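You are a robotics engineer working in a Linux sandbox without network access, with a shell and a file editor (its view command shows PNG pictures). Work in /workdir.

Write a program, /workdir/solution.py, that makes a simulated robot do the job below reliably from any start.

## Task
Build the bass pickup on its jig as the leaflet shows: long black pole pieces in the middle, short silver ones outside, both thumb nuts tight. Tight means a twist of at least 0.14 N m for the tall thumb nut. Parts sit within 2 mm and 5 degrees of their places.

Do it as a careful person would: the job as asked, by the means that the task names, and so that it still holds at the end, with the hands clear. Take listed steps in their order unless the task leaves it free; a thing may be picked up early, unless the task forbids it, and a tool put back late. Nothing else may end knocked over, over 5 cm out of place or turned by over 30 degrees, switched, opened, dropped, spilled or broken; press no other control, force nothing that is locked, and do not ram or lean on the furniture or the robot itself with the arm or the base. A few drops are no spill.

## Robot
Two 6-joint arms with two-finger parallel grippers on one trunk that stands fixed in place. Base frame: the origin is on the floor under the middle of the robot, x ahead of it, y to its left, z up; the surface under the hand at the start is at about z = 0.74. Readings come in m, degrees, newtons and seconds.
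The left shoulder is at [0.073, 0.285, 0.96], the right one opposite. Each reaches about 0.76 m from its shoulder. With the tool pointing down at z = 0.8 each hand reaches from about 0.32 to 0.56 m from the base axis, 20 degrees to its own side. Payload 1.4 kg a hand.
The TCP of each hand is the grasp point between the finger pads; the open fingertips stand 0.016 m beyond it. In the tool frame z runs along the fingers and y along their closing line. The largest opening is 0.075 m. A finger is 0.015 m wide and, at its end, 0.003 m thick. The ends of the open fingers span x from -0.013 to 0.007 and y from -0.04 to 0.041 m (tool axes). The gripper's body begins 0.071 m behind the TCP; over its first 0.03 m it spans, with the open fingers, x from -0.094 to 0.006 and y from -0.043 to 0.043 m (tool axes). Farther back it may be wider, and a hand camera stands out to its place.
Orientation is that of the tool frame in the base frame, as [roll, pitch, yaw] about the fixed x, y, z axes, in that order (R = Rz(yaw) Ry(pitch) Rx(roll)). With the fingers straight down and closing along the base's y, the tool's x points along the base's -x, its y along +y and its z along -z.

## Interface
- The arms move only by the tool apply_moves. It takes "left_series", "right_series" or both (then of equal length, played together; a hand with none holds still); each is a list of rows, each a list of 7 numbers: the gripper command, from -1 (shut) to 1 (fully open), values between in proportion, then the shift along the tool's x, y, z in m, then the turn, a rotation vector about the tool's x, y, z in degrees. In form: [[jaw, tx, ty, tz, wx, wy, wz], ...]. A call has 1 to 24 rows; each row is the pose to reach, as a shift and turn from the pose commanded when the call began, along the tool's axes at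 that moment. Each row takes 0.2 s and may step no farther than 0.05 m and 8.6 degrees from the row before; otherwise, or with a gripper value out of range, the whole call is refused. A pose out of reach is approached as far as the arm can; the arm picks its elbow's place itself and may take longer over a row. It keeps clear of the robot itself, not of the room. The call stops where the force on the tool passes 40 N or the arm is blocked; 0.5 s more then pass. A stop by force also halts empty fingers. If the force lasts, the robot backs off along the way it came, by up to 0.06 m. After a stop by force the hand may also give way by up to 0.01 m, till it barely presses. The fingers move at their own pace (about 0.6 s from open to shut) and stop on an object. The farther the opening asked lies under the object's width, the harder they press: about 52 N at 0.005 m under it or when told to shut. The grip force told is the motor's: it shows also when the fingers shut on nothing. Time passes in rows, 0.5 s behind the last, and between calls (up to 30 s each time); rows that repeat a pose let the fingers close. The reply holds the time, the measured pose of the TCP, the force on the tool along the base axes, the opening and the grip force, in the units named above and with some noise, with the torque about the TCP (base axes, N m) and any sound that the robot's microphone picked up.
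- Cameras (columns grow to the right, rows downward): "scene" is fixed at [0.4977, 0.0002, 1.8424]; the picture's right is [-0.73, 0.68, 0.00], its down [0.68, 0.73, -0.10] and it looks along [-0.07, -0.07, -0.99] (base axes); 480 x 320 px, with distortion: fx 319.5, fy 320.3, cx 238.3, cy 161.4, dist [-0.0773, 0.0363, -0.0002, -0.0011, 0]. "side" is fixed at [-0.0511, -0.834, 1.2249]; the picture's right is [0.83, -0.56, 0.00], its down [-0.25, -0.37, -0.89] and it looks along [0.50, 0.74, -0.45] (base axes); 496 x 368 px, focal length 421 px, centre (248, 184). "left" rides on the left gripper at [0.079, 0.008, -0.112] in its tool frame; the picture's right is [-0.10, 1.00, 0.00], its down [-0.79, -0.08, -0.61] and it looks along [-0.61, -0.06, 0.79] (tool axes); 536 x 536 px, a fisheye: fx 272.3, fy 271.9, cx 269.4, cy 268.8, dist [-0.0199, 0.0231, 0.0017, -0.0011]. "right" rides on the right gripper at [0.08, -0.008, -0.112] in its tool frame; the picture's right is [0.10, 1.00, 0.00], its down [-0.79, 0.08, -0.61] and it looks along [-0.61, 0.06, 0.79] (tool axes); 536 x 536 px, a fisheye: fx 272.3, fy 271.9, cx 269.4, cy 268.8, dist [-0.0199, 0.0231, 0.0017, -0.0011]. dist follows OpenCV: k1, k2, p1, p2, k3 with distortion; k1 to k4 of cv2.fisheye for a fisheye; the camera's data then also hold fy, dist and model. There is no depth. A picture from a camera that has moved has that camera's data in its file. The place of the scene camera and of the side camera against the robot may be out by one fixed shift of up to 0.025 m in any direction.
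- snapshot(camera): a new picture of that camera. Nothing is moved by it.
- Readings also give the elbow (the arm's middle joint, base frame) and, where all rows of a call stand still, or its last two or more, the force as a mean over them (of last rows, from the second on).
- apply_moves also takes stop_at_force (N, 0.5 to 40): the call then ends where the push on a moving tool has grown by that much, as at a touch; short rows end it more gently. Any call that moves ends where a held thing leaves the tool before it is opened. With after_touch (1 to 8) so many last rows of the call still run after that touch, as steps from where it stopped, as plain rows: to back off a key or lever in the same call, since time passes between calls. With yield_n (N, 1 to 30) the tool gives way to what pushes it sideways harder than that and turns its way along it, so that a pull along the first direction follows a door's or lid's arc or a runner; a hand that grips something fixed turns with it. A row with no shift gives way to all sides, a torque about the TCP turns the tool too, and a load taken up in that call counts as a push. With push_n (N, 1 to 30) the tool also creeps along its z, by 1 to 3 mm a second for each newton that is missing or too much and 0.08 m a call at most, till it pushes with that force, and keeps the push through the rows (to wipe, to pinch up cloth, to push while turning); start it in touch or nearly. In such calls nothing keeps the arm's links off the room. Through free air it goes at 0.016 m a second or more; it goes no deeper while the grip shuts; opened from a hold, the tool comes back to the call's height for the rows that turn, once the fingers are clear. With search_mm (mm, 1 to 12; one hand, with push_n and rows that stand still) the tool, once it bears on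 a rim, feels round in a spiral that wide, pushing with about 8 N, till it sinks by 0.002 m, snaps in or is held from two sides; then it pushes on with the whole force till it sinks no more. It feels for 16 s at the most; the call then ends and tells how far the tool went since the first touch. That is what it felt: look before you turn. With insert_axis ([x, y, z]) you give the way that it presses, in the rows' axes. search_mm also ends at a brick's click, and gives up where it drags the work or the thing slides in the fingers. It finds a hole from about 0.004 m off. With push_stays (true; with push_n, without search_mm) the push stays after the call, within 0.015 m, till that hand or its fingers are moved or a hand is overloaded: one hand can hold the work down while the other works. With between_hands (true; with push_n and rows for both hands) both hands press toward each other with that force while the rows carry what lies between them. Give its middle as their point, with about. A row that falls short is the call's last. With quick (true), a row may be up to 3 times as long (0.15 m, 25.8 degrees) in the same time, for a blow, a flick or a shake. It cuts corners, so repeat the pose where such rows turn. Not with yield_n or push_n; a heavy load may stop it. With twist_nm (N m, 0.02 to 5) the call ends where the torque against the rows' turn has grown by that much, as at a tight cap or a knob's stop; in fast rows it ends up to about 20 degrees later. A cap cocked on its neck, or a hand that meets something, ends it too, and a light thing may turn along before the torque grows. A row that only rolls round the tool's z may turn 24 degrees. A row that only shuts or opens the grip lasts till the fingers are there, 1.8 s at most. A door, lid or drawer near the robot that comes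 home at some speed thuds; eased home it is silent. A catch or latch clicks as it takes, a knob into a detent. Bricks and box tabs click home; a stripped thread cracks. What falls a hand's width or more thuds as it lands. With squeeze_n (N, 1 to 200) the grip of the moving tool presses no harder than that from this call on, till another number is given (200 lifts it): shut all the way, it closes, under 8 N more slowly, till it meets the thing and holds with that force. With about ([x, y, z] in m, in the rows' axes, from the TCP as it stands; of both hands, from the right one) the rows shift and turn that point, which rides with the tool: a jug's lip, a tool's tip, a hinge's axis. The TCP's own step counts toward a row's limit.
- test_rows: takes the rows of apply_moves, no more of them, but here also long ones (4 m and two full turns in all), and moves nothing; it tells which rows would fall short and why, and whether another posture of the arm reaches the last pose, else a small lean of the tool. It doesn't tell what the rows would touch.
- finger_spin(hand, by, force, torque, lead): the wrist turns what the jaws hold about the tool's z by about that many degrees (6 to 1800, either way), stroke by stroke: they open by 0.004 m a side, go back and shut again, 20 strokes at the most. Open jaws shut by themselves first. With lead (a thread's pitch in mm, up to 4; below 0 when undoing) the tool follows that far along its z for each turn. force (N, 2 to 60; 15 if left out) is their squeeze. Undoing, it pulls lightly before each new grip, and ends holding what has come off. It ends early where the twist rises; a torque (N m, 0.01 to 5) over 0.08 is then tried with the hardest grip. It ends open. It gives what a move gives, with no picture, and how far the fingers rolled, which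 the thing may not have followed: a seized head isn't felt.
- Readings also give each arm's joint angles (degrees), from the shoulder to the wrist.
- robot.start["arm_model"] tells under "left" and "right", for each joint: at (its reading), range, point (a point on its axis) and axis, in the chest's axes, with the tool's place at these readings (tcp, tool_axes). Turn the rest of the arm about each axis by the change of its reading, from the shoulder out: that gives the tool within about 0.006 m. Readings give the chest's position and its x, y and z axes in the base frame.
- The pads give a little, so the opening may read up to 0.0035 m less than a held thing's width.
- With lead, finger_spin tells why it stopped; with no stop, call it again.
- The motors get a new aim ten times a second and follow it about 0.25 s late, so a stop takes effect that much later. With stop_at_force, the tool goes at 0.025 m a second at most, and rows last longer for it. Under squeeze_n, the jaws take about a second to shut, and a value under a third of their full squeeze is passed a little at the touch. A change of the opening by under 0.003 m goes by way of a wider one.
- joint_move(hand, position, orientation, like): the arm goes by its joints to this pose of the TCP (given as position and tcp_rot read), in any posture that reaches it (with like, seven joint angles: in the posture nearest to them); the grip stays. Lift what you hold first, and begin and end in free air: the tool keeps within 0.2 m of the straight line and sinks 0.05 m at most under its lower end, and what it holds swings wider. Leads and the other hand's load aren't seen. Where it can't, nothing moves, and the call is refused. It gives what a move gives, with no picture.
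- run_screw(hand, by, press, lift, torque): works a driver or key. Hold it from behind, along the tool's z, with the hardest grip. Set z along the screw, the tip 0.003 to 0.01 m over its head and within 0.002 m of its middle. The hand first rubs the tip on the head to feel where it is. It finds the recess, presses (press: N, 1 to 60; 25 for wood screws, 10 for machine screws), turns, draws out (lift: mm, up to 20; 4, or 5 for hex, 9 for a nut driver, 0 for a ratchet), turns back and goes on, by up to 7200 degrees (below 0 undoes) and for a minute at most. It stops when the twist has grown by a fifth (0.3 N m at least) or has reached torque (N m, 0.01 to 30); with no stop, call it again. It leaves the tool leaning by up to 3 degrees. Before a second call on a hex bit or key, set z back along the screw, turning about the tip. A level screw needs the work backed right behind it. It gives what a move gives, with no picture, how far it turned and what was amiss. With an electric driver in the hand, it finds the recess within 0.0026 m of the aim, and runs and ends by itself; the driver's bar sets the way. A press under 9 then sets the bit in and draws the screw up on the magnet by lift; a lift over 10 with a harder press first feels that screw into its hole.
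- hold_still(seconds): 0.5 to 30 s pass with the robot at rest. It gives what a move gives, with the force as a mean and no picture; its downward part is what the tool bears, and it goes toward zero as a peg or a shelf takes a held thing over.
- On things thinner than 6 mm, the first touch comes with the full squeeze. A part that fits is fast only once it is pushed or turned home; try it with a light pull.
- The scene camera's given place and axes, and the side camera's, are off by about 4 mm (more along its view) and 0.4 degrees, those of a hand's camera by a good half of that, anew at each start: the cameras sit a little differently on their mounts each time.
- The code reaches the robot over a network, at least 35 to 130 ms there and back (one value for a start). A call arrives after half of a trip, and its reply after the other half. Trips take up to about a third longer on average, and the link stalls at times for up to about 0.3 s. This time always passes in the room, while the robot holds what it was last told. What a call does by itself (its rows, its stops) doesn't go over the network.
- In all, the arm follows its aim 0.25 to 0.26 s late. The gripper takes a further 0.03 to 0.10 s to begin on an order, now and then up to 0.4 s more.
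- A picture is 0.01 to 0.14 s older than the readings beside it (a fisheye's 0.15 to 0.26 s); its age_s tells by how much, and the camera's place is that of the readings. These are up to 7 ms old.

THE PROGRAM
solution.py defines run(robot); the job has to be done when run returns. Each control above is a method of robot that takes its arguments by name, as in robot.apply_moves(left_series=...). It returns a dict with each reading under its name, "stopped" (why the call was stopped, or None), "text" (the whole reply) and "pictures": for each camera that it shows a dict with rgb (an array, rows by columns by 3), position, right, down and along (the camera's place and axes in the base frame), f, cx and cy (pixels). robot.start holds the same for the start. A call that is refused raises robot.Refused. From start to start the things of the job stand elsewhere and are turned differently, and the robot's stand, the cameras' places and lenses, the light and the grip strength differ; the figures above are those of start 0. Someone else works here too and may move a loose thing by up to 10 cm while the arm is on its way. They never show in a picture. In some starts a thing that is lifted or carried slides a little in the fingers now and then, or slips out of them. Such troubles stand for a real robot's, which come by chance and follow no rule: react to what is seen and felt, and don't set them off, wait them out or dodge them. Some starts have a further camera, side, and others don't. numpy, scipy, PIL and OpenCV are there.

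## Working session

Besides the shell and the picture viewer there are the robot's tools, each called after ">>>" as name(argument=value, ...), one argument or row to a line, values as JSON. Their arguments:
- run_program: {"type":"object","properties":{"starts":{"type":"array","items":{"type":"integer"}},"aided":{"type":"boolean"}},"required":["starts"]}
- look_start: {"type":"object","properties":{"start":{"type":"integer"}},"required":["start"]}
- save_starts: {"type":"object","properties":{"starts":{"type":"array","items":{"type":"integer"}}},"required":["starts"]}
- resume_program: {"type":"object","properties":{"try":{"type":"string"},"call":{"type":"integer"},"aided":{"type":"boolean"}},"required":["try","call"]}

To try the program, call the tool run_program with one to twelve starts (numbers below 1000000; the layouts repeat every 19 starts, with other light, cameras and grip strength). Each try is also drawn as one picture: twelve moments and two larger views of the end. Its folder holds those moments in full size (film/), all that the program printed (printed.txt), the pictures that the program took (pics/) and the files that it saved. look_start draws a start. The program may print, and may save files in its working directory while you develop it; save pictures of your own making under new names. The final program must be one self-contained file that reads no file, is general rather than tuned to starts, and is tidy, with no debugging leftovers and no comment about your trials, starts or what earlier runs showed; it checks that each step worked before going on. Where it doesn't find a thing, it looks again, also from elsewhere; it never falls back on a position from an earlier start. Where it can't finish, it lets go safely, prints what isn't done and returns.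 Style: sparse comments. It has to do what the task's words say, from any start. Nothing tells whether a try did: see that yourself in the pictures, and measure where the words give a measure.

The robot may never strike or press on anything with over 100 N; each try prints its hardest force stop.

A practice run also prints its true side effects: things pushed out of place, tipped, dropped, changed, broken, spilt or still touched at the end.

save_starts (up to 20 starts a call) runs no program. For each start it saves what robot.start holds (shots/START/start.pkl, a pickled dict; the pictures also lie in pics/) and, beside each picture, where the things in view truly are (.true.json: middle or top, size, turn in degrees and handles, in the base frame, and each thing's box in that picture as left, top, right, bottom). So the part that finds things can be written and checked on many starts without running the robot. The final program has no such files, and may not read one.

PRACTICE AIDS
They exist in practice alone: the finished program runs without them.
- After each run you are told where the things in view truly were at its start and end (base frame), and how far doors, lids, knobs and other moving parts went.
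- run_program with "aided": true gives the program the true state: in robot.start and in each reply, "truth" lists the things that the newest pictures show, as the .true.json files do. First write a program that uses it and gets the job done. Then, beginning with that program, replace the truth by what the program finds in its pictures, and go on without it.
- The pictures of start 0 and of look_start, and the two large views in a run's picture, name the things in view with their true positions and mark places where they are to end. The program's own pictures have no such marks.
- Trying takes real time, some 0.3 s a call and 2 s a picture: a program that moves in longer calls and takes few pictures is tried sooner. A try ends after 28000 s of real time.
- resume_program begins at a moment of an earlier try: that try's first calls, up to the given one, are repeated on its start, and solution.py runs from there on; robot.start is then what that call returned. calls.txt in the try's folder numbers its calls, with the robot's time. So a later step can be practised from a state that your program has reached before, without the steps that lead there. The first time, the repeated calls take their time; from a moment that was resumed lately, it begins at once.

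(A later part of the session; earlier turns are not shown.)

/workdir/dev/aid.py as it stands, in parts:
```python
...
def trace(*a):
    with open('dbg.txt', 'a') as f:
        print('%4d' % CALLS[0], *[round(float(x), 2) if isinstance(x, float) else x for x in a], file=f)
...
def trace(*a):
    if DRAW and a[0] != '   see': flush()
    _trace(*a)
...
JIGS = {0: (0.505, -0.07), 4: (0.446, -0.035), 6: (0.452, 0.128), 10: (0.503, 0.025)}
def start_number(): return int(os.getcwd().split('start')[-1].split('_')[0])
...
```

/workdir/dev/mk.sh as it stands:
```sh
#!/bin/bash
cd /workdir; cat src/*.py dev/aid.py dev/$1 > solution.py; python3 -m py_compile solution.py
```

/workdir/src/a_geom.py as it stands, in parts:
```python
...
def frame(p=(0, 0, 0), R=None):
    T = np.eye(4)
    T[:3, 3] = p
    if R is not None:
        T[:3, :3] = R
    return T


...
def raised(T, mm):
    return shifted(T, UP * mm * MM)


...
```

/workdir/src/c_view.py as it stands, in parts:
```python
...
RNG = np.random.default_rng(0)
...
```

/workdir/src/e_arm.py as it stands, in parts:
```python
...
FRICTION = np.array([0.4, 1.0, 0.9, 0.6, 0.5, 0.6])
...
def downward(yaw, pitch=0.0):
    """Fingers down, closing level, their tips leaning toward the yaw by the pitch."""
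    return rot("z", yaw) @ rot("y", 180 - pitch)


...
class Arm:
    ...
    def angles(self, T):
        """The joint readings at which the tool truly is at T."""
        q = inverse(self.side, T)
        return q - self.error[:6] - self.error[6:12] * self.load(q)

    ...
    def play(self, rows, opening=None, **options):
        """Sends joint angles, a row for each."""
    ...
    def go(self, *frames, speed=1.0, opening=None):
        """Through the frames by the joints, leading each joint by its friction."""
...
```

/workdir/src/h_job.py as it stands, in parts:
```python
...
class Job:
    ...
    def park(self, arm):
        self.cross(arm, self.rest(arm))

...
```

```bash
cd /workdir/runs; cut -c1-170 011_start6/dbg.txt | head -150
```

```text
   0 mount True
   0 mount True
   3 [jig(452,128,0.0,90,0.0), plate(337,249,0.0,-39,0.0), bar(351,83,0.0,75,0.0), spacer(453,329,14.0,96,0.0), coil(519,422,0.0,151,0.0), spacer(454,263,14.0,96,0.0), co
   7    see right jig:0.76(21.9,3.0)
   7    see right jig:0.72(3.3,0.5)
   7 right [ 0.84  0.66 -1.32 -1.79 -0.47  2.42  0.   -0.46  1.24 -0.31  1.93  0.    0.08 -0.04  0.02 -0.01  0.1   0.1 ] jig(458,130,0.0,90,0.0)
  12    see left jig:0.64(14.4,3.9)
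  12    see left jig:0.60(3.3,0.5)
  12 left [-3.62  0.66 -1.05  4.92 -0.84 -1.01  0.   -0.59  1.14  1.08 -6.18 -0.01 -0.08  0.04 -0.01  0.03 -0.1   0.1 ] jig(434,150,-0.0,93,0.0)
  12 checkpoint
  12 way plate <left w59 p5 y0 o73 c0.00> <left w59 p5 y180 o64 c0.44>
  16    see left plate**:0.72(26.2,5.5)
  18    see left plate:0.64(2.2,0.3)
  21    see left plate:0.63(1.7,0.2)
  25    see left plate:0.64(1.0,0.1)
  28    see left plate:0.65(0.5,0.2)
  29    see left jig:0.28(4.7,0.3) plate:0.61(0.1,0.1)
  29 checkpoint
  30    see left jig:0.24(5.1,0.4) plate:0.61(0.0,0.1)
  30 aim [-1.35 -2.03  4.31 -0.54  0.13  0.26] [ 7.83 12.79 -1.07  1.11 -0.55 -1.31]
  32    see left jig:0.32(5.4,0.4) plate:0.59(0.0,0.0)
  32 aim [ 0.94 -1.26  0.56 -0.43 -0.36 -0.12] [-2.69  4.99  1.27  0.5   0.4   0.59]
  34    see left jig:0.30(6.7,0.5) plate:0.61(0.0,0.0)
  34 aim [-0.   -0.28  0.66 -0.14 -0.07 -0.11] [0.52 1.87 1.22 0.22 0.02 0.56]
  36    see left jig:0.30(6.4,0.4) plate:0.60(0.0,0.0)
  36 aim [ 0.06 -0.18  0.87 -0.1  -0.09 -0.1 ] [0.49 1.84 1.08 0.21 0.04 0.5 ]
  38    see left jig:0.31(5.7,0.3) plate:0.61(0.0,0.0)
  38 aim [-0.11 -0.49  2.04  0.23 -0.28 -0.11] [1.98 4.51 0.35 0.04 0.17 0.54]
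  40    see left jig:0.53(9.8,0.6) plate:0.59(0.0,0.0)
  40 aim [-3.19 -8.05  3.13  0.66 -0.14  0.06] [13.1  31.23 -0.33 -0.25 -0.11 -0.3 ]
  42    see left jig:0.57(0.8,0.1) plate:0.58(0.0,0.0)
  42 aim [-0.28  0.8   1.77  1.6  -0.19  0.11] [ 2.32 -0.23  0.52 -1.38  0.08 -0.54]
  44    see left jig:0.56(0.9,0.1) plate:0.60(0.0,0.0)
  44 aim [ 0.96  0.47  1.46  1.53 -0.56 -0.16] [-2.06  0.44  0.71 -1.34  0.56  0.82]
  46    see left jig:0.56(0.6,0.2) plate:0.60(0.0,0.0)
  46 aim [ 0.32  1.2   1.65  1.76 -0.48  0.21] [ 0.21 -1.74  0.59 -1.55  0.45 -1.05]
  48    see left jig:0.58(1.0,0.1) plate:0.60(0.0,0.0)
  48 aim [ 0.78  0.27  1.33  1.59 -0.61 -0.22] [-1.57  0.94  0.8  -1.42  0.64  1.1 ]
  50    see left jig:0.58(0.4,0.1) plate:0.58(0.0,0.0)
  50 aim [-0.02  0.61  2.02  1.7  -0.58  0.12] [ 1.61  0.74  0.37 -1.44  0.55 -0.59]
  52    see left jig:0.57(0.3,0.0) plate:0.60(0.0,0.0)
  52 aim [ 1.3   0.56  1.74  1.62 -0.92 -0.37] [-2.99  0.54  0.54 -1.4   1.    1.83]
  54    see left jig:0.58(0.6,0.1) plate:0.60(0.0,0.0)
  54 aim [-0.17  1.06  2.88  1.9  -0.63  0.37] [ 2.76  0.43 -0.18 -1.53  0.53 -1.84]
  56    see left jig:0.59(0.7,0.1) plate:0.60(0.0,0.0)
  56 aim [ 1.77  0.19  2.74  1.65 -1.16  0.06] [-3.81  3.12 -0.08 -1.31  1.2  -0.28]
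  58 tap [ 0.23  0.37 10.26  1.48 -0.56 -0.09] -4.54
  59    see left jig:0.52(0.6,0.0) plate:0.56(0.0,0.0)
  59 tapped [-0.28  0.55 10.06  1.51 -0.53 -0.06] -4.74
  60 down [ 0.03  1.36  3.45  0.32  0.14 -0.06]
  64    see left jig:0.52(1.3,0.1) plate:0.59(0.0,0.1)
  64    see left jig:0.58(2.0,0.3) plate:0.50(1.3,0.2)
  64 seated plate 0.5 [ 0.11  1.09  0.06 -0.06 -0.02 -0.03]
  64 checkpoint
  64 way spacer <left w8 p5 y180 o22 c0.00> <left w8 p5 y0 o13 c0.16>
  69    see left spacer**:0.81(27.7,7.2)
  71    see left spacer:0.78(1.0,0.6)
  73    see left spacer:0.71(1.2,1.2)
  77    see left spacer:0.73(0.3,0.5)
  80    see left spacer:0.77(0.4,0.6)
  81    see left jig:0.45(1.5,0.2) plate:0.52(0.5,0.1) spacer:0.67(0.2,0.1)
  81 checkpoint
  82    see left jig:0.46(0.6,0.2) plate:0.53(0.3,0.1) spacer:0.66(0.1,0.1)
  82 aim [ 0.85 -1.67  6.42 -0.09  0.03 -0.06] [-10.97   9.76  -2.39   0.5    0.95   0.1 ]
  84    see left jig:0.48(0.3,0.2) plate:0.53(0.2,0.0) spacer:0.65(0.0,0.1)
  84 aim [0.16 0.41 1.29 0.27 0.21 0.08] [-2.22 -0.49  0.82 -0.18 -0.06 -0.14]
  86    see left jig:0.49(0.9,0.3) plate:0.55(0.1,0.1) spacer:0.65(0.0,0.1)
  86 aim [-1.66 -0.45  5.03  0.21  1.12  0.16] [-0.81  4.77 -1.52  0.1  -0.63 -0.26]
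  88    see left jig:0.55(0.2,0.2) plate:0.53(0.1,0.1) spacer:0.65(0.0,0.1)
  88 aim [-0.1   0.74  2.07  0.61  1.11  0.11] [-2.34 -1.11  0.33 -0.48 -1.07 -0.18]
  90    see left jig:0.55(1.0,0.2) plate:0.56(0.2,0.1) spacer:0.66(0.0,0.1)
  90 aim [ 0.12 -1.03  4.58  0.57  1.58  0.03] [-6.23  6.43 -1.23 -0.28 -1.28 -0.05]
  92    see left jig:0.59(0.7,0.0) plate:0.53(0.1,0.0) spacer:0.67(0.0,0.1)
  92 aim [-0.67  1.44  2.55  1.1   1.82  0.02] [-1.04 -3.11  0.03 -0.94 -1.89 -0.03]
  94    see left jig:0.58(0.7,0.2) plate:0.57(0.1,0.0) spacer:0.66(0.0,0.1)
  94 aim [-1.47 -0.39  2.2   0.79  2.05 -0.43] [ 2.07  2.74  0.25 -0.65 -2.23  0.72]
  96    see left jig:0.62(0.8,0.1) plate:0.56(0.1,0.0) spacer:0.66(0.0,0.1)
  96 aim [ 0.25  0.97  2.54  1.08  1.74 -0.01] [-4.09 -1.58  0.04 -0.92 -1.79  0.01]
  98    see left jig:0.60(0.6,0.2) plate:0.57(0.1,0.0) spacer:0.66(0.0,0.1)
  98 aim [-1.4   0.01  2.39  0.86  2.17  0.07] [ 1.59  1.54  0.13 -0.71 -2.35 -0.12]
 100    see left jig:0.64(0.0,0.1) plate:0.58(0.1,0.0) spacer:0.66(0.0,0.1)
 100 aim [-1.18  0.5   2.28  1.06  2.17  0.06] [ 1.01 -0.18  0.2  -0.92 -2.36 -0.1 ]
 102    see left jig:0.64(0.3,0.1) plate:0.56(0.1,0.0) spacer:0.66(0.0,0.0)
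 102 aim [-0.71  0.28  2.29  1.03  2.1   0.07] [-0.58  0.58  0.19 -0.89 -2.28 -0.11]
 104    see left jig:0.66(0.1,0.1) plate:0.57(0.0,0.0) spacer:0.66(0.0,0.0)
 104 aim [-0.66  0.54  2.26  1.1   2.14  0.33] [-0.69 -0.3   0.21 -0.96 -2.34 -0.55]
 106    see left jig:0.68(0.1,0.1) plate:0.57(0.1,0.0) spacer:0.67(0.0,0.0)
 106 aim [-0.71  0.21  2.24  1.08  2.2  -0.05] [-0.53  0.76  0.22 -0.93 -2.41  0.08]
 108    see left jig:0.67(0.3,0.1) plate:0.56(0.0,0.0) spacer:0.67(0.0,0.0)
 108 aim [-0.63  0.69  2.27  1.18  2.22  0.44] [-0.81 -0.82  0.21 -1.04 -2.43 -0.73]
 110 tap [ 1.91 -0.76 12.11  0.73  1.44 -0.06] -5.29
 111    see left jig:0.66(0.4,0.1) plate:0.32(0.5,0.1) spacer:0.62(0.0,0.0)
 111 tapped [ 1.64 -0.77 12.28  0.75  1.49 -0.11] -5.12
 112 down [ 0.52 -0.39  2.13 -0.11 -0.17 -0.05]
 116    see left jig:0.66(0.9,0.1) plate:0.36(0.5,0.1) spacer:0.66(0.0,0.0)
 116    see left jig:0.69(0.3,0.1) plate:0.34(0.5,0.1) spacer:0.66(0.9,0.2)
 116 seated spacer 0.66 [ 0.49 -0.61 -0.02  0.01  0.01 -0.18]
 116 checkpoint
 116 way spacer <left w8 p5 y180 o22 c0.00> <left w8 p5 y0 o13 c0.16>
 121    see left jig:0.63(3.6,0.3) spacer:0.73(17.7,1.8)
 123    see left spacer:0.79(1.4,0.2)
 128    see left spacer:0.72(0.1,0.1)
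 132    see left spacer:0.67(0.3,0.1)
 135    see left spacer:0.72(0.4,0.2)
 136    see left jig:0.74(1.2,0.2) plate:0.34(0.3,0.0) spacer:0.63(0.1,0.1)
 136 checkpoint
 137    see left jig:0.72(0.3,0.1) plate:0.35(0.3,0.1) spacer:0.62(0.1,0.1)
 137 aim [-0.38 -2.46  6.12  0.28 -0.19  0.1 ] [-7.71 11.1  -2.2   0.    1.31 -0.17]
 139    see left jig:0.72(0.3,0.0) plate:0.34(0.2,0.0) spacer:0.62(0.0,0.1)
 139 aim [ 0.54 -0.12  0.77  0.88 -0.55  0.05] [-2.94  0.77  1.15 -0.85  0.82 -0.08]
 141    see left jig:0.74(0.5,0.1) plate:0.35(0.3,0.0) spacer:0.64(0.1,0.1)
 141 aim [-2.03  0.78  4.02  1.21  0.29  0.07] [ 0.85 -0.71 -0.89 -1.03  0.35 -0.12]
 142 tap [-0.86  0.34 18.32  1.05 -0.04  0.03] 0.92
 143    see left jig:0.74(0.7,0.2) plate:0.32(0.3,0.0) spacer:0.63(0.1,0.1)
 143 tapped [-1.23  0.6  18.77  1.18  0.1   0.07] 1.37
 145    see left jig:0.74(0.5,0.1) plate:0.32(0.3,0.0) spacer:0.64(0.0,0.1)
 145 aim [-1.7   0.74  2.81  1.35  0.29  0.11] [ 1.5  -1.14 -0.13 -1.22  0.12 -0.18]
 147    see left jig:0.74(0.3,0.1) plate:0.36(0.3,0.0) spacer:0.62(0.0,0.1)
 147 aim [-0.4   0.23  2.93  1.27  0.07  0.01] [-3.01  0.62 -0.2  -1.14  0.43 -0.01]
 149    see left jig:0.75(0.3,0.1) plate:0.36(0.3,0.1) spacer:0.65(0.0,0.1)
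 149 aim [-0.94  0.49  2.9   1.31  0.2   0.04] [-1.18 -0.25 -0.19 -1.18  0.25 -0.07]
 151    see left jig:0.73(0.4,0.1) plate:0.39(0.3,0.1) spacer:0.65(0.0,0.1)
 151 aim [-1.5   0.61  2.5   1.4   0.39 -0.1 ] [ 1.3  -0.83  0.07 -1.29 -0.05  0.16]
 153    see left jig:0.75(0.3,0.1) plate:0.38(0.3,0.0) spacer:0.66(0.0,0.1)
 153 aim [-0.74  0.18  2.5   1.38  0.25 -0.29] [-1.24  0.58  0.06 -1.27  0.13  0.48]
 155    see left jig:0.76(0.2,0.1) plate:0.36(0.3,0.0) spacer:0.67(0.0,0.1)
 155 aim [-1.46  0.74  2.47  1.56  0.4   0.12] [ 1.19 -1.3   0.08 -1.45 -0.07 -0.2 ]
 157    see left jig:0.75(0.4,0.1) plate:0.40(0.2,0.0) spacer:0.66(0.0,0.1)
 157 aim [-0.67  0.03  1.95  1.48  0.34 -0.46] [-0.68  0.83  0.41 -1.39 -0.08  0.77]
 159    see left jig:0.74(0.3,0.0) plate:0.38(0.2,0.1) spacer:0.65(0.0,0.1)
 159 aim [-0.51  0.38  2.35  1.64  0.37  0.09] [-1.8  -0.13  0.16 -1.53 -0.05 -0.16]
 161    see left jig:0.74(0.4,0.1) plate:0.40(0.2,0.0) spacer:0.65(0.0,0.1)
 161 aim [-1.    0.1   2.1   1.61  0.52 -0.5 ] [ 0.21  0.68  0.32 -1.51 -0.28  0.84]
 163    see left jig:0.75(0.1,0.1) plate:0.41(0.2,0.1) spacer:0.65(0.0,0.1)
 163 aim [-1.1   0.52  2.06  1.73  0.55  0.  ] [ 0.61 -0.76  0.34 -1.63 -0.33 -0.01]
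 165    see left jig:0.75(0.2,0.1) plate:0.41(0.3,0.1) spacer:0.66(0.0,0.1)
 165 aim [-1.04 -0.01  2.08  1.67  0.56 -0.56] [ 0.39  1.03  0.33 -1.58 -0.34  0.93]
 167    see left jig:0.75(0.1,0.1) plate:0.41(0.2,0.0) spacer:0.65(0.0,0.0)
 167 aim [-1.12  0.15  2.08  1.75  0.58 -0.38] [ 0.63  0.49  0.33 -1.66 -0.37  0.63]
 169    see left jig:0.74(0.2,0.1) plate:0.40(0.2,0.1) spacer:0.64(0.0,0.0)
 169 aim [-1.16  0.48  2.12  1.85  0.6  -0.  ] [ 0.7  -0.58  0.3  -1.75 -0.37  0.  ]
 171    see left jig:0.76(0.5,0.1) plate:0.43(0.2,0.0) spacer:0.65(0.0,0.0)
 171 aim [-1.12  0.38  2.12  1.84  0.61 -0.05] [ 0.57 -0.26  0.3  -1.74 -0.39  0.09]
 173 tap [-0.41  0.42 18.16  1.78  0.32 -0.11] 0.76
 174    see left jig:0.74(0.6,0.1) plate:0.44(0.3,0.1) spacer:0.64(0.0,0.0)
 174 tapped [-0.9   0.3  18.66  1.83  0.43 -0.09] 1.26
 176    see left jig:0.75(0.1,0.0) plate:0.44(0.2,0.0) spacer:0.67(0.0,0.0)
 176 aim [-0.19  0.13  2.21  1.77  0.23 -0.09] [-2.65  0.62  0.24 -1.67  0.1   0.15]
 178    see left jig:0.75(0.2,0.1) plate:0.45(0.2,0.1) spacer:0.66(0.0,0.0)
 178 aim [-0.25  0.15  2.29  1.81  0.24 -0.06] [-2.57  0.59  0.19 -1.71  0.11  0.11]
```

```bash
cd /workdir/dev; cat > brief.sh <<'E'
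#!/bin/bash
awk '/ aim /{n++;last=$0;next} / see |checkpoint/{next} {if(n){print substr(last,1,110) "  n=" n;n=0}; print substr($0,1,170)}' /workdir/runs/$1*/dbg.txt
E
chmod +x brief.sh; ./brief.sh 011_start6 | tail -n +24; ./brief.sh 011_start4
```

```text
 174 tapped [-0.9   0.3  18.66  1.83  0.43 -0.09] 1.26
 202 aim [-1.54  0.6   3.07  2.17  0.51 -0.12] [ 0.63 -0.56 -0.29 -2.03 -0.1   0.2 ]  n=14
 204 tap [ 1.27 -0.13 10.14  1.84 -0.5  -0.25] -7.26
 205 tapped [ 1.32 -0.41 10.16  1.84 -0.51 -0.26] -7.24
 206 down [ 0.59 -1.22  1.53  0.24 -0.22  0.06]
 210 seated spacer 0.76 [ 0.09 -0.42 -0.    0.    0.   -0.37]
 210 way bar <left w21 p5 y180 o35 c0.00> <left w21 p5 y0 o26 c0.11>
 237 aim [-0.29 -0.85  2.29 -0.27  0.6  -0.07] [-0.56 -0.28  0.2  -0.02 -0.56  0.11]  n=3
 238 tap [ 0.99  1.57 -0.81  0.52  0.18 -0.  ] -6.71
 239 tapped [ 0.21  0.86 -0.58  0.29 -0.13  0.11] -6.48
 240 down [ 0.29  0.86 -0.94  0.23 -0.12  0.11]
 244 seated bar 0.6 [-0.1   0.56  0.02 -0.01  0.01 -0.22]
 244 way coil <left w21 p5 y180 o35 c0.00> <left w21 p5 y0 o26 c0.03>
 290 aim [-0.7  -0.73  1.95 -0.17  0.46 -0.  ] [ 0.84 -0.2   0.4  -0.08 -0.41 -0.  ]  n=14
 291 tap [ 0.06  1.1   3.    0.57  0.03 -0.07] -8.4
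 292 tapped [ 0.33  0.63  2.91  0.52  0.04 -0.04] -8.49
 293 down [ 0.03 -0.68  1.36  0.11  0.27  0.08]
 297 seated coil 0.59 [-0.28  0.63  0.06 -0.    0.03 -0.01]
 297 way coil <left w21 p35 y0 o35 c0.00> <left w21 p35 y0 o26 c0.03>
 319 aim [ 0.17  0.42  1.63 -0.41 -0.41  0.14] [ 0.06  0.86  0.61  0.63  0.44 -0.47]  n=3
 320 tap [-0.09 -0.72  7.38 -0.92 -0.29  0.14] -4.02
 321 tapped [ 0.03 -0.48  7.76 -0.85 -0.33  0.15] -3.64
 322 down [ 0.51  0.38  0.38 -0.23 -0.48  0.1 ]
 326 seated coil 0.67 [ 0.09 -0.51  0.02 -0.03  0.01  0.04]
 326 NO WAY long pole
 326 NO WAY long pole
 326 NO WAY long pole
 326 NO WAY long pole
 326 NO WAY short pole
 326 NO WAY short pole
 326 NO WAY short pole
 326 NO WAY short pole
 326 way shell <right w59 p35 y180 o73 c0.00> <right w59 p35 y180 o64 c0.00>
 372 aim [-0.84  0.44  1.76  0.66  0.95 -0.11] [ 1.35 -0.07  0.52 -0.53 -1.04  0.57]  n=13
 373 tap [-1.02  0.54 20.49  0.69  0.98 -0.11] 1.89
 374 tapped [-0.94  0.48 20.28  0.67  0.96 -0.13] 1.68
 402 aim [ 0.93  0.34  0.78  1.36  1.17 -0.18] [-3.13 -0.45  1.14 -1.3  -1.4   0.88]  n=14
 404 tap [ 0.28 -0.97 19.1   1.21  1.54  0.02] 0.5
 405 tapped [-0.28 -0.81 19.71  1.33  1.6   0.09] 1.11
 433 aim [ 0.46 -0.35  0.28  1.97  1.71 -0.1 ] [-1.5   1.19  1.45 -1.95 -2.11  0.49]  n=14
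 435 tap [ 1.61 -1.55 17.92  1.68  1.43 -0.11] -0.68
 436 tapped [ 1.88 -1.54 17.56  1.65  1.39 -0.14] -1.04
 464 aim [ 0.39  0.24  1.99  1.8   1.19 -0.08] [-2.31  0.65  0.38 -1.65 -1.31  0.38]  n=14
 466 tap [ 0.79 -0.17 16.13  1.64  1.11 -0.06] -2.47
 467 tapped [ 0.56 -0.26 16.01  1.68  1.11  0.01] -2.59
 468 down [-0.43  0.89  1.39  0.55  0.07  0.04]
 472 seated shell 0.75 [ 0.07 -0.33  0.04 -0.03 -0.06 -0.02]
 472 cpu 150.84 real 1469.92
   0 mount True
   0 mount True
   3 [jig(446,-35,0.0,90,0.0), plate(559,-24,0.0,48,0.0), bar(322,-111,0.0,38,0.0), spacer(439,208,14.0,90,0.0), coil(618,243,0.0,83,0.0), spacer(434,143,14.0,90,0.0), co
   7 right [-0.33 -0.09  0.51  1.14  0.06 -0.28 -0.   -0.06 -0.93 -0.33  4.    0.03 -0.18  0.05 -0.02  0.02 -0.06  0.09] jig(445,-33,-0.0,90,0.0)
  12 left [ 0.1   0.14  0.26  0.23 -1.36 -1.8   0.    0.05 -0.7  -1.58  0.25  0.08  0.04 -0.04 -0.02 -0.01  0.08  0.09] jig(444,-33,-0.0,90,0.0)
  12 way plate <right w59 p25 y0 o73 c0.01> <right w59 p25 y0 o64 c0.44>
  59 aim [-0.43 -1.39  1.7  -1.07 -0.03 -0.15] [ 2.65  2.63  0.56  0.88 -0.1   0.77]  n=14
  61 tap [-0.13  0.71 10.59 -0.73 -0.24 -0.05] -4.21
  62 tapped [ 0.1   0.73 10.43 -0.62  3.83 -0.05] -4.37
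  63 down [ 0.85  0.88  0.34  0.05  0.19 -0.04]
  67 seated plate 0.68 [-0.1   0.46  0.06 -0.    0.04 -0.11]
  67 way spacer <left w48 p5 y270 o62 c0.00> <left w48 p5 y90 o53 c0.16>
  90 aim [ 0.55 -0.59  1.81 -0.12  0.47 -0.03] [-0.02  0.47  0.49 -0.02 -0.81  0.04]  n=2
  91 tap [-1.79  1.49 12.14  0.47  1.19  0.  ] -5.26
  92 tapped [-1.65  1.29 12.16  0.43  1.16  0.03] -5.24
  93 down [ 0.72  0.52 -0.8   0.07  0.15  0.06]
  97 seated spacer 0.3 [ 0.  0.  0. -0. -0. -0.]
  97 way spacer <left w48 p20 y270 o62 c0.00> <left w48 p20 y90 o53 c0.19>
 141 aim [-0.03 -0.4   2.43 -3.67  0.69  0.38] [ 2.23 -0.52  0.11  3.49 -1.11 -0.63]  n=14
 143 tap [-0.02  0.17 15.01 -3.47  0.64 -0.23] -2.39
 144 tapped [-0.   -0.38 15.53 -3.46  0.58 -0.29] -1.87
 172 aim [ 1.18  0.2   2.78 -2.42  0.48  0.16] [-1.5  -2.81 -0.11  2.22 -0.89 -0.26]  n=14
 174 tap [-0.6   0.47 13.26 -2.36  1.06 -0.44] -4.14
 175 tapped [-0.54 -0.45 13.6  -2.42  0.96 -0.58] -3.8
 176 down [ 0.34  0.18  0.54 -0.33  0.14 -0.12]
 180 seated spacer 0.59 [-0.38  0.55 -0.07 -0.01 -0.01 -0.21]
 180 way bar <right w21 p5 y0 o35 c0.00> <right w21 p5 y0 o26 c0.11>
 208 aim [ 0.74 -0.85  2.07 -0.06 -0.33  0.06] [-0.51  0.41  0.33 -0.15  0.21 -0.09]  n=3
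 209 tap [-0.75  1.04 -0.12  0.55  0.21  0.04] -6.02
 210 tapped [-0.48  0.75  0.15  0.46  0.7   0.06] -5.75
 211 down [-0.38  0.85 -0.68 -0.02  0.26  0.08]
 215 seated bar 0.63 [-0.71  0.56 -0.04 -0.01 -0.01  0.09]
 215 way coil <left w21 p15 y0 o35 c0.00> <left w21 p15 y180 o26 c0.29>
 255 aim [ 0.12  0.87  1.68 -0.33 -0.45 -0.11] [ 0.86 -1.32  0.57  0.48  0.42  0.38]  n=10
 256 tap [-0.35 -0.88  6.52 -0.9  -0.02 -0.19] -4.88
 257 tapped [-0.84 -0.41  6.73 -0.88 -0.02 -0.14] -4.67
 258 down [-1.37  0.41  0.23 -0.16 -0.24  0.07]
 262 seated coil 0.64 [-1.57 -0.97 -0.13  0.03 -0.    0.07]
 262 NO WAY coil
 262 NO WAY long pole
 262 way long pole <right w10 p5 y345 o24 c0.00> <right w10 p5 y15 o14 c0.00>
 311 aim [-0.59  0.09  0.02 -0.35  0.48  2.74] [ 1.18 -0.2   1.61  0.35 -0.61 -0.91]  n=14
 313 tap [ 0.64  1.81 15.99  0.05  0.05  2.75] -2.61
 314 tapped [ 1.36  1.95 15.89  0.07  0.06  2.83] -2.71
 315 down [ 2.32  0.38  3.42  0.01 -0.13  0.44]
 319 seated long pole 0.32 [ 0.  0.  0. -0.  0.  0.]
 319 NO WAY long pole
 319 way long pole <right w10 p5 y330 o24 c0.00> <right w10 p5 y30 o14 c0.00>
 361 aim [-0.33 -0.82  1.52 -0.95  0.54  0.75] [ 0.18  0.51  0.68  0.77 -0.57 -0.25]  n=10
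 362 tap [ 3.03  5.56  2.9   0.91 -0.34  0.82] -15.7
 363 tapped [2.1  6.1  5.9  4.   4.93 0.7 ] -12.7
 364 down [ 2.64 -0.26  2.26  0.29 -0.21 -0.13]
 368 seated long pole 0.21 [ 0.  0. -0.  0. -0. -0.]
 368 NO WAY short pole
 368 way short pole <right w10 p5 y345 o24 c0.00> <right w10 p5 y0 o14 c0.00>
 405 aim [-0.13 -0.17  1.5  -0.29  0.43  0.45] [ 0.73 -0.84  0.69  0.1  -0.64 -0.15]  n=8
 406 tap [-2.95  6.92  3.87  1.83  1.28  0.46] -14.73
 407 tapped [-3.03  6.67  4.13  1.78  1.23  0.44] -14.47
 408 down [-1.89  4.34  3.32  0.76  0.77  0.42]
 412 seated short pole 0.36 [-0.13 -0.42 -0.    0.02 -0.01  0.  ]
 412 NO WAY short pole
 412 NO WAY short pole
 412 way shell <right w59 p5 y180 o73 c0.00> <right w59 p5 y0 o64 c0.00>
 440 aim [-0.71  0.77  1.95  0.99 -0.42  0.06] [ 0.66 -0.48  0.41 -0.8   0.71 -0.29]  n=5
 441 tap [ 0.26 -0.59  9.84  0.28 -0.96  0.06] -8.76
 442 tapped [ 0.13 -0.2  10.26  0.36 -0.91  0.07] -8.34
 443 down [-2.15 -0.92  8.64 -0.02  0.23 -0.03]
 447 seated shell 0.24 [ 0.  0.  0.  0. -0. -0.]
 447 cpu 97.8 real 1101.04
```

```bash
cd /workdir/dev; cat > x2.py <<'E'
@guarded
def run(robot):
    job = Job(robot); s = start_number()
    arm = job.arms[0 if s == 6 else 1]
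    job.park(job.arms[1 if s == 6 else 0])
    T = frame((*JIGS[s], 0.83), downward(80 * arm.side, 20 if s == 10 else 5)); arm.go(raised(T, 50), T); q0 = arm.angles(T)
    F = FRICTION; d = np.array([1, 1, 1, 1, 1, 1.]); j2 = np.eye(6)[1]
    pats = {
     'a': lambda: [-(F + .8)] * 2 + [F * .7] * 3 + [0 * F],
     'b': lambda: [-(F + 1.6)] * 2 + [F * .7] * 3 + [0 * F],
     'c': lambda: [-(F + .8)] * 2 + [F] + [0 * F] * 2,
     'd': lambda: [-(F + 1.6)] * 2 + [0 * F] * 3,
     'e': lambda: [-(F + 1.6)] * 2 + [-F * .3 - .8, F * .3 - .4, F * .7, F * .7] + [0 * F],
     'f': lambda: [a * F * [1, 1, -1, 1, 1, 1] for a in [3, -2.6, 2.3, -2, 1.7, -1.4, 1.1, -.8, 0]],
     'g': lambda: [-(F + 1.6)] * 3 + [F + 1] + [0 * F] * 2,
     'h': lambda: [a * F for a in [-2.2, 2.2] * 5 + [0]],
     'i': lambda: [a * F for a in [-1.7, 1.7] * 6 + [-1.4, 1.4, -1.2, 1.2, -1, 1, 0]],
    }
    for k, p in pats.items():
        E = []
        for i in range(10):
            g = q0 + RNG.normal(size=6) * 0.15
            arm.play([g + r for r in p()]); E.append(arm.q - g)
        E = np.array(E[1:]); trace(k, 'mean', E.mean(0), 'std', E.std(0), 'tip', (E @ (arm.T[:3, :3] @ arm.J[:3]).T).std(0) * 1e3)
E
./mk.sh x2.py
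```

```text
(no output)
```

>>> run_program(
  starts=[4,6,10],
  aided=true,
)

```text
start 4: the program ran to its end; ended at 25 s after 13 calls; force stops 0; side effects: none; picture: runs/012_start4/film.png
truly, at the start (base frame, m): pickup base plate middle [0.559, -0.023, 0.749], turned 48.0 degrees; ferrite bar middle [0.325, -0.111, 0.743], turned 38.0 degrees; maple spacer middle [0.437, 0.207, 0.757], turned 0.0 degrees; pickup coil middle [0.618, 0.246, 0.746], turned 83.0 degrees; maple spacer middle [0.437, 0.142, 0.757], turned 0.0 degrees; pickup coil middle [0.353, 0.247, 0.746], turned 63.0 degrees; short pole piece middle [0.529, -0.17, 0.757], turned -66.0 degrees; long pole piece middle [0.541, -0.197, 0.759], turned -66.0 degrees; long pole piece middle [0.565, -0.252, 0.759], turned -66.0 degrees; long pole piece middle [0.56, -0.156, 0.759], turned -66.0 degrees; long pole piece middle [0.584, -0.211, 0.759], turned -66.0 degrees; pickup shell middle [0.317, 0.009, 0.751], turned -100.0 degrees; tall thumb nut middle [0.405, -0.4, 0.754], turned -66.0 degrees; tall thumb nut middle [0.45, -0.349, 0.754], turned -12.0 degrees; pickup parts board middle [0.5, 0.175, 0.747], turned -90.0 degrees; pole piece rack middle [0.563, -0.204, 0.746], turned -66.0 degrees
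truly, at the end (base frame, m): pickup base plate middle [0.559, -0.023, 0.749], turned 48.0 degrees; ferrite bar middle [0.325, -0.111, 0.743], turned 38.0 degrees; maple spacer middle [0.437, 0.207, 0.757], turned 0.0 degrees; pickup coil middle [0.618, 0.246, 0.746], turned 83.0 degrees; maple spacer middle [0.437, 0.142, 0.757], turned 0.0 degrees; pickup coil middle [0.353, 0.247, 0.746], turned 63.0 degrees; short pole piece middle [0.529, -0.17, 0.757], turned -66.0 degrees; long pole piece middle [0.541, -0.197, 0.759], turned -66.0 degrees; short pole piece middle [0.553, -0.225, 0.757], turned -66.0 degrees; short pole piece middle [0.572, -0.184, 0.757], turned -66.0 degrees; long pole piece middle [0.56, -0.156, 0.759], turned -66.0 degrees; long pole piece middle [0.584, -0.211, 0.759], turned -66.0 degrees; pickup shell middle [0.317, 0.009, 0.751], turned -100.0 degrees; tall thumb nut middle [0.405, -0.4, 0.754], turned -66.0 degrees; tall thumb nut middle [0.45, -0.349, 0.754], turned -12.0 degrees; pole piece rack middle [0.563, -0.204, 0.746], turned -66.0 degrees
)
         ~^^^^^^^^^^^^
  File "solution.py", line 1262, in run
    arm.play([g + r for r in p()]); E.append(arm.q - g)
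    ~~~~~~~~^^^^^^^^^^^^^^^^^^^^^^
  File "solution.py", line 751, in play
    reply = self.robot.apply_moves(**{self.name + "_series": series}, **options)
  File "solution.py", line 1167, in call
    r = f(**k); CALLS[0] += 1
           ~~~~~~~~~~~~^^
Refused: row 3 steps farther than a row can; nothing moved

start 6: the program ran to its end; ended at 26 s after 13 calls; force stops 0; side effects: none; picture: runs/012_start6/film.png
truly, at the start (base frame, m): pickup base plate middle [0.337, 0.252, 0.749], turned -39.0 degrees; ferrite bar middle [0.351, 0.084, 0.743], turned 75.0 degrees; maple spacer middle [0.451, 0.329, 0.757], turned 6.0 degrees; pickup coil middle [0.516, 0.427, 0.746], turned 151.0 degrees; maple spacer middle [0.457, 0.264, 0.757], turned 6.0 degrees; pickup coil middle [0.643, 0.476, 0.746], turned 22.0 degrees; short pole piece middle [0.309, -0.024, 0.757], turned -89.0 degrees; long pole piece middle [0.309, -0.054, 0.759], turned -89.0 degrees; long pole piece middle [0.311, -0.114, 0.759], turned -89.0 degrees; short pole piece middle [0.31, -0.084, 0.757], turned -89.0 degrees; short pole piece middle [0.343, -0.053, 0.757], turned -89.0 degrees; long pole piece middle [0.343, -0.023, 0.759], turned -89.0 degrees; long pole piece middle [0.344, -0.083, 0.759], turned -89.0 degrees; short pole piece middle [0.345, -0.113, 0.757], turned -89.0 degrees; pickup shell middle [0.537, -0.174, 0.751], turned -122.0 degrees; tall thumb nut middle [0.291, -0.205, 0.754], turned -128.0 degrees
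truly, at the end (base frame, m): pickup base plate middle [0.337, 0.252, 0.749], turned -39.0 degrees; ferrite bar middle [0.351, 0.084, 0.743], turned 75.0 degrees; maple spacer middle [0.451, 0.329, 0.757], turned 6.0 degrees; pickup coil middle [0.516, 0.427, 0.746], turned 151.0 degrees; maple spacer middle [0.457, 0.264, 0.757], turned 6.0 degrees; pickup coil middle [0.643, 0.476, 0.746], turned 22.0 degrees; short pole piece middle [0.309, -0.024, 0.757], turned -89.0 degrees; long pole piece middle [0.309, -0.054, 0.759], turned -89.0 degrees; long pole piece middle [0.311, -0.114, 0.759], turned -89.0 degrees; short pole piece middle [0.31, -0.084, 0.757], turned -89.0 degrees; short pole piece middle [0.343, -0.053, 0.757], turned -89.0 degrees; long pole piece middle [0.343, -0.023, 0.759], turned -89.0 degrees; long pole piece middle [0.344, -0.083, 0.759], turned -89.0 degrees; short pole piece middle [0.345, -0.113, 0.757], turned -89.0 degrees; pickup shell middle [0.537, -0.174, 0.751], turned -122.0 degrees; tall thumb nut middle [0.291, -0.205, 0.754], turned -128.0 degrees
)
         ~^^^^^^^^^^^^
  File "solution.py", line 1262, in run
    arm.play([g + r for r in p()]); E.append(arm.q - g)
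    ~~~~~~~~^^^^^^^^^^^^^^^^^^^^^^
  File "solution.py", line 751, in play
    reply = self.robot.apply_moves(**{self.name + "_series": series}, **options)
  File "solution.py", line 1167, in call
    r = f(**k); CALLS[0] += 1
           ~~~~~~~~~~~~^^
Refused: row 3 steps farther than a row can; nothing moved

start 10: the program ran to its end; ended at 26 s after 13 calls; force stops 0; side effects: none; picture: runs/012_start10/film.png
truly, at the start (base frame, m): pickup base plate middle [0.368, -0.003, 0.762], turned 148.0 degrees; ferrite bar middle [0.371, 0.289, 0.743], turned -123.0 degrees; maple spacer middle [0.515, 0.285, 0.757], turned 6.0 degrees; pickup coil middle [0.341, -0.009, 0.747], turned -147.0 degrees; maple spacer middle [0.522, 0.22, 0.757], turned 6.0 degrees; pickup coil middle [0.639, 0.048, 0.746], turned 24.0 degrees; short pole piece middle [0.412, -0.144, 0.757], turned -98.0 degrees; long pole piece middle [0.408, -0.173, 0.759], turned -98.0 degrees; long pole piece middle [0.4, -0.233, 0.759], turned -98.0 degrees; short pole piece middle [0.404, -0.203, 0.757], turned -98.0 degrees; short pole piece middle [0.442, -0.178, 0.757], turned -98.0 degrees; long pole piece middle [0.446, -0.148, 0.759], turned -98.0 degrees; long pole piece middle [0.438, -0.208, 0.759], turned -98.0 degrees; short pole piece middle [0.434, -0.237, 0.757], turned -98.0 degrees; pickup shell middle [0.57, -0.156, 0.751], turned -107.0 degrees; tall thumb nut middle [0.431, -0.325, 0.754], turned -138.0 degrees
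truly, at the end (base frame, m): pickup base plate middle [0.368, -0.003, 0.762], turned 148.0 degrees; ferrite bar middle [0.371, 0.289, 0.743], turned -123.0 degrees; maple spacer middle [0.515, 0.285, 0.757], turned 6.0 degrees; pickup coil middle [0.341, -0.009, 0.747], turned -147.0 degrees; maple spacer middle [0.522, 0.22, 0.757], turned 6.0 degrees; pickup coil middle [0.639, 0.048, 0.746], turned 24.0 degrees; short pole piece middle [0.412, -0.144, 0.757], turned -98.0 degrees; long pole piece middle [0.408, -0.173, 0.759], turned -98.0 degrees; long pole piece middle [0.4, -0.233, 0.759], turned -98.0 degrees; short pole piece middle [0.404, -0.203, 0.757], turned -98.0 degrees; short pole piece middle [0.442, -0.178, 0.757], turned -98.0 degrees; long pole piece middle [0.446, -0.148, 0.759], turned -98.0 degrees; long pole piece middle [0.438, -0.208, 0.759], turned -98.0 degrees; short pole piece middle [0.434, -0.237, 0.757], turned -98.0 degrees; pickup shell middle [0.57, -0.156, 0.751], turned -107.0 degrees; tall thumb nut middle [0.431, -0.325, 0.754], turned -138.0 degrees
)
         ~^^^^^^^^^^^^
  File "solution.py", line 1262, in run
    arm.play([g + r for r in p()]); E.append(arm.q - g)
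    ~~~~~~~~^^^^^^^^^^^^^^^^^^^^^^
  File "solution.py", line 751, in play
    reply = self.robot.apply_moves(**{self.name + "_series": series}, **options)
  File "solution.py", line 1167, in call
    r = f(**k); CALLS[0] += 1
           ~~~~~~~~~~~~^^
Refused: row 1 steps farther than a row can; nothing moved
```

```bash
cd /workdir/runs; cat 012*/dbg.txt
```

```text
  12 a mean [-0.16  0.13  0.11  0.17  0.03 -0.  ] std [0.06 0.75 1.78 1.11 0.14 0.08] tip [0.99 0.55 2.87]
  12 Traceback (most recent call last):
  File "solution.py", line 1236, in run
    try: f(Spy(robot))
         ~^^^^^^^^^^^^
  File "solution.py", line 1262, in run
    arm.play([g + r for r in p()]); E.append(arm.q - g)
    ~~~~~~~~^^^^^^^^^^^^^^^^^^^^^^
  File "solution.py", line 751, in play
    reply = self.robot.apply_moves(**{self.name + "_series": series}, **options)
  File "solution.py", line 1167, in call
    r = f(**k); CALLS[0] += 1
           ~~~~~~~~~~~~^^
Refused: row 1 steps farther than a row can; nothing moved

  12 cpu 0.81 real 19.54
  12 a mean [-0.07 -0.53  0.64 -0.1   0.03  0.05] std [0.14 0.19 0.27 0.28 0.11 0.19] tip [1.08 0.86 0.95]
  12 Traceback (most recent call last):
  File "solution.py", line 1236, in run
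    try: f(Spy(robot))
         ~^^^^^^^^^^^^
  File "solution.py", line 1262, in run
    arm.play([g + r for r in p()]); E.append(arm.q - g)
    ~~~~~~~~^^^^^^^^^^^^^^^^^^^^^^
  File "solution.py", line 751, in play
    reply = self.robot.apply_moves(**{self.name + "_series": series}, **options)
  File "solution.py", line 1167, in call
    r = f(**k); CALLS[0] += 1
           ~~~~~~~~~~~~^^
Refused: row 3 steps farther than a row can; nothing moved

  12 cpu 0.88 real 20.1
  12 a mean [-0.06 -0.42  0.43 -0.03  0.08  0.09] std [0.22 0.24 0.38 0.12 0.12 0.23] tip [1.74 1.47 1.15]
  12 Traceback (most recent call last):
  File "solution.py", line 1236, in run
    try: f(Spy(robot))
         ~^^^^^^^^^^^^
  File "solution.py", line 1262, in run
    arm.play([g + r for r in p()]); E.append(arm.q - g)
    ~~~~~~~~^^^^^^^^^^^^^^^^^^^^^^
  File "solution.py", line 751, in play
    reply = self.robot.apply_moves(**{self.name + "_series": series}, **options)
  File "solution.py", line 1167, in call
    r = f(**k); CALLS[0] += 1
           ~~~~~~~~~~~~^^
Refused: row 3 steps farther than a row can; nothing moved

  12 cpu 0.88 real 19.96
```

```bash
cd /workdir; ls; ls dev src runs; wc -l src/*.py dev/*.py
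```

```text
__pycache__
dev
kin_check.py
mont.py
pics
runs
shots
solution.py
src
src_old
start0
tab.py
v
dev:
aid.py
base.py
brief.sh
cal.py
e1.py
e2.py
e3.py
e4.py
e5.py
e6.py
e7.py
fake.py
jigposes.pkl
jigposes2.pkl
lib0.py
mk.sh
o1.py
o10.py
o2.py
o3.py
o4.py
o5.py
o6.py
o7.py
o8.py
o9.py
ov.py
p1.py
p2.py
p3.py
p4.py
p5.py
p6.py
p7.py
p8.py
shapes_p.py
vis.py
x1.py
x2.py

runs:
002_start1
003_start0
004_start0
005_start0
006_start0
007_start10
007_start4
007_start6
008_start10
009_start10
009_start4
009_start6
010_start10
010_start4
010_start6
011_start4
011_start6
012_start10
012_start4
012_start6

src:
a_geom.py
b_shape.py
c_view.py
d_world.py
e_arm.py
f_plan.py
h_job.py
  108 src/a_geom.py
  206 src/b_shape.py
  163 src/c_view.py
  146 src/d_world.py
  216 src/e_arm.py
   98 src/f_plan.py
  211 src/h_job.py
   91 dev/aid.py
   33 dev/base.py
   32 dev/cal.py
   16 dev/e1.py
   24 dev/e2.py
   15 dev/e3.py
   19 dev/e4.py
   20 dev/e5.py
   23 dev/e6.py
   21 dev/e7.py
   27 dev/fake.py
   71 dev/lib0.py
   11 dev/o1.py
   41 dev/o10.py
   17 dev/o2.py
    9 dev/o3.py
   11 dev/o4.py
   13 dev/o5.py
   15 dev/o6.py
   40 dev/o7.py
    6 dev/o8.py
   18 dev/o9.py
   17 dev/ov.py
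    9 dev/p1.py
   17 dev/p2.py
   39 dev/p3.py
   29 dev/p4.py
   21 dev/p5.py
   32 dev/p6.py
   23 dev/p7.py
   10 dev/p8.py
   52 dev/shapes_p.py
   20 dev/vis.py
   15 dev/x1.py
   24 dev/x2.py
 2029 total
```

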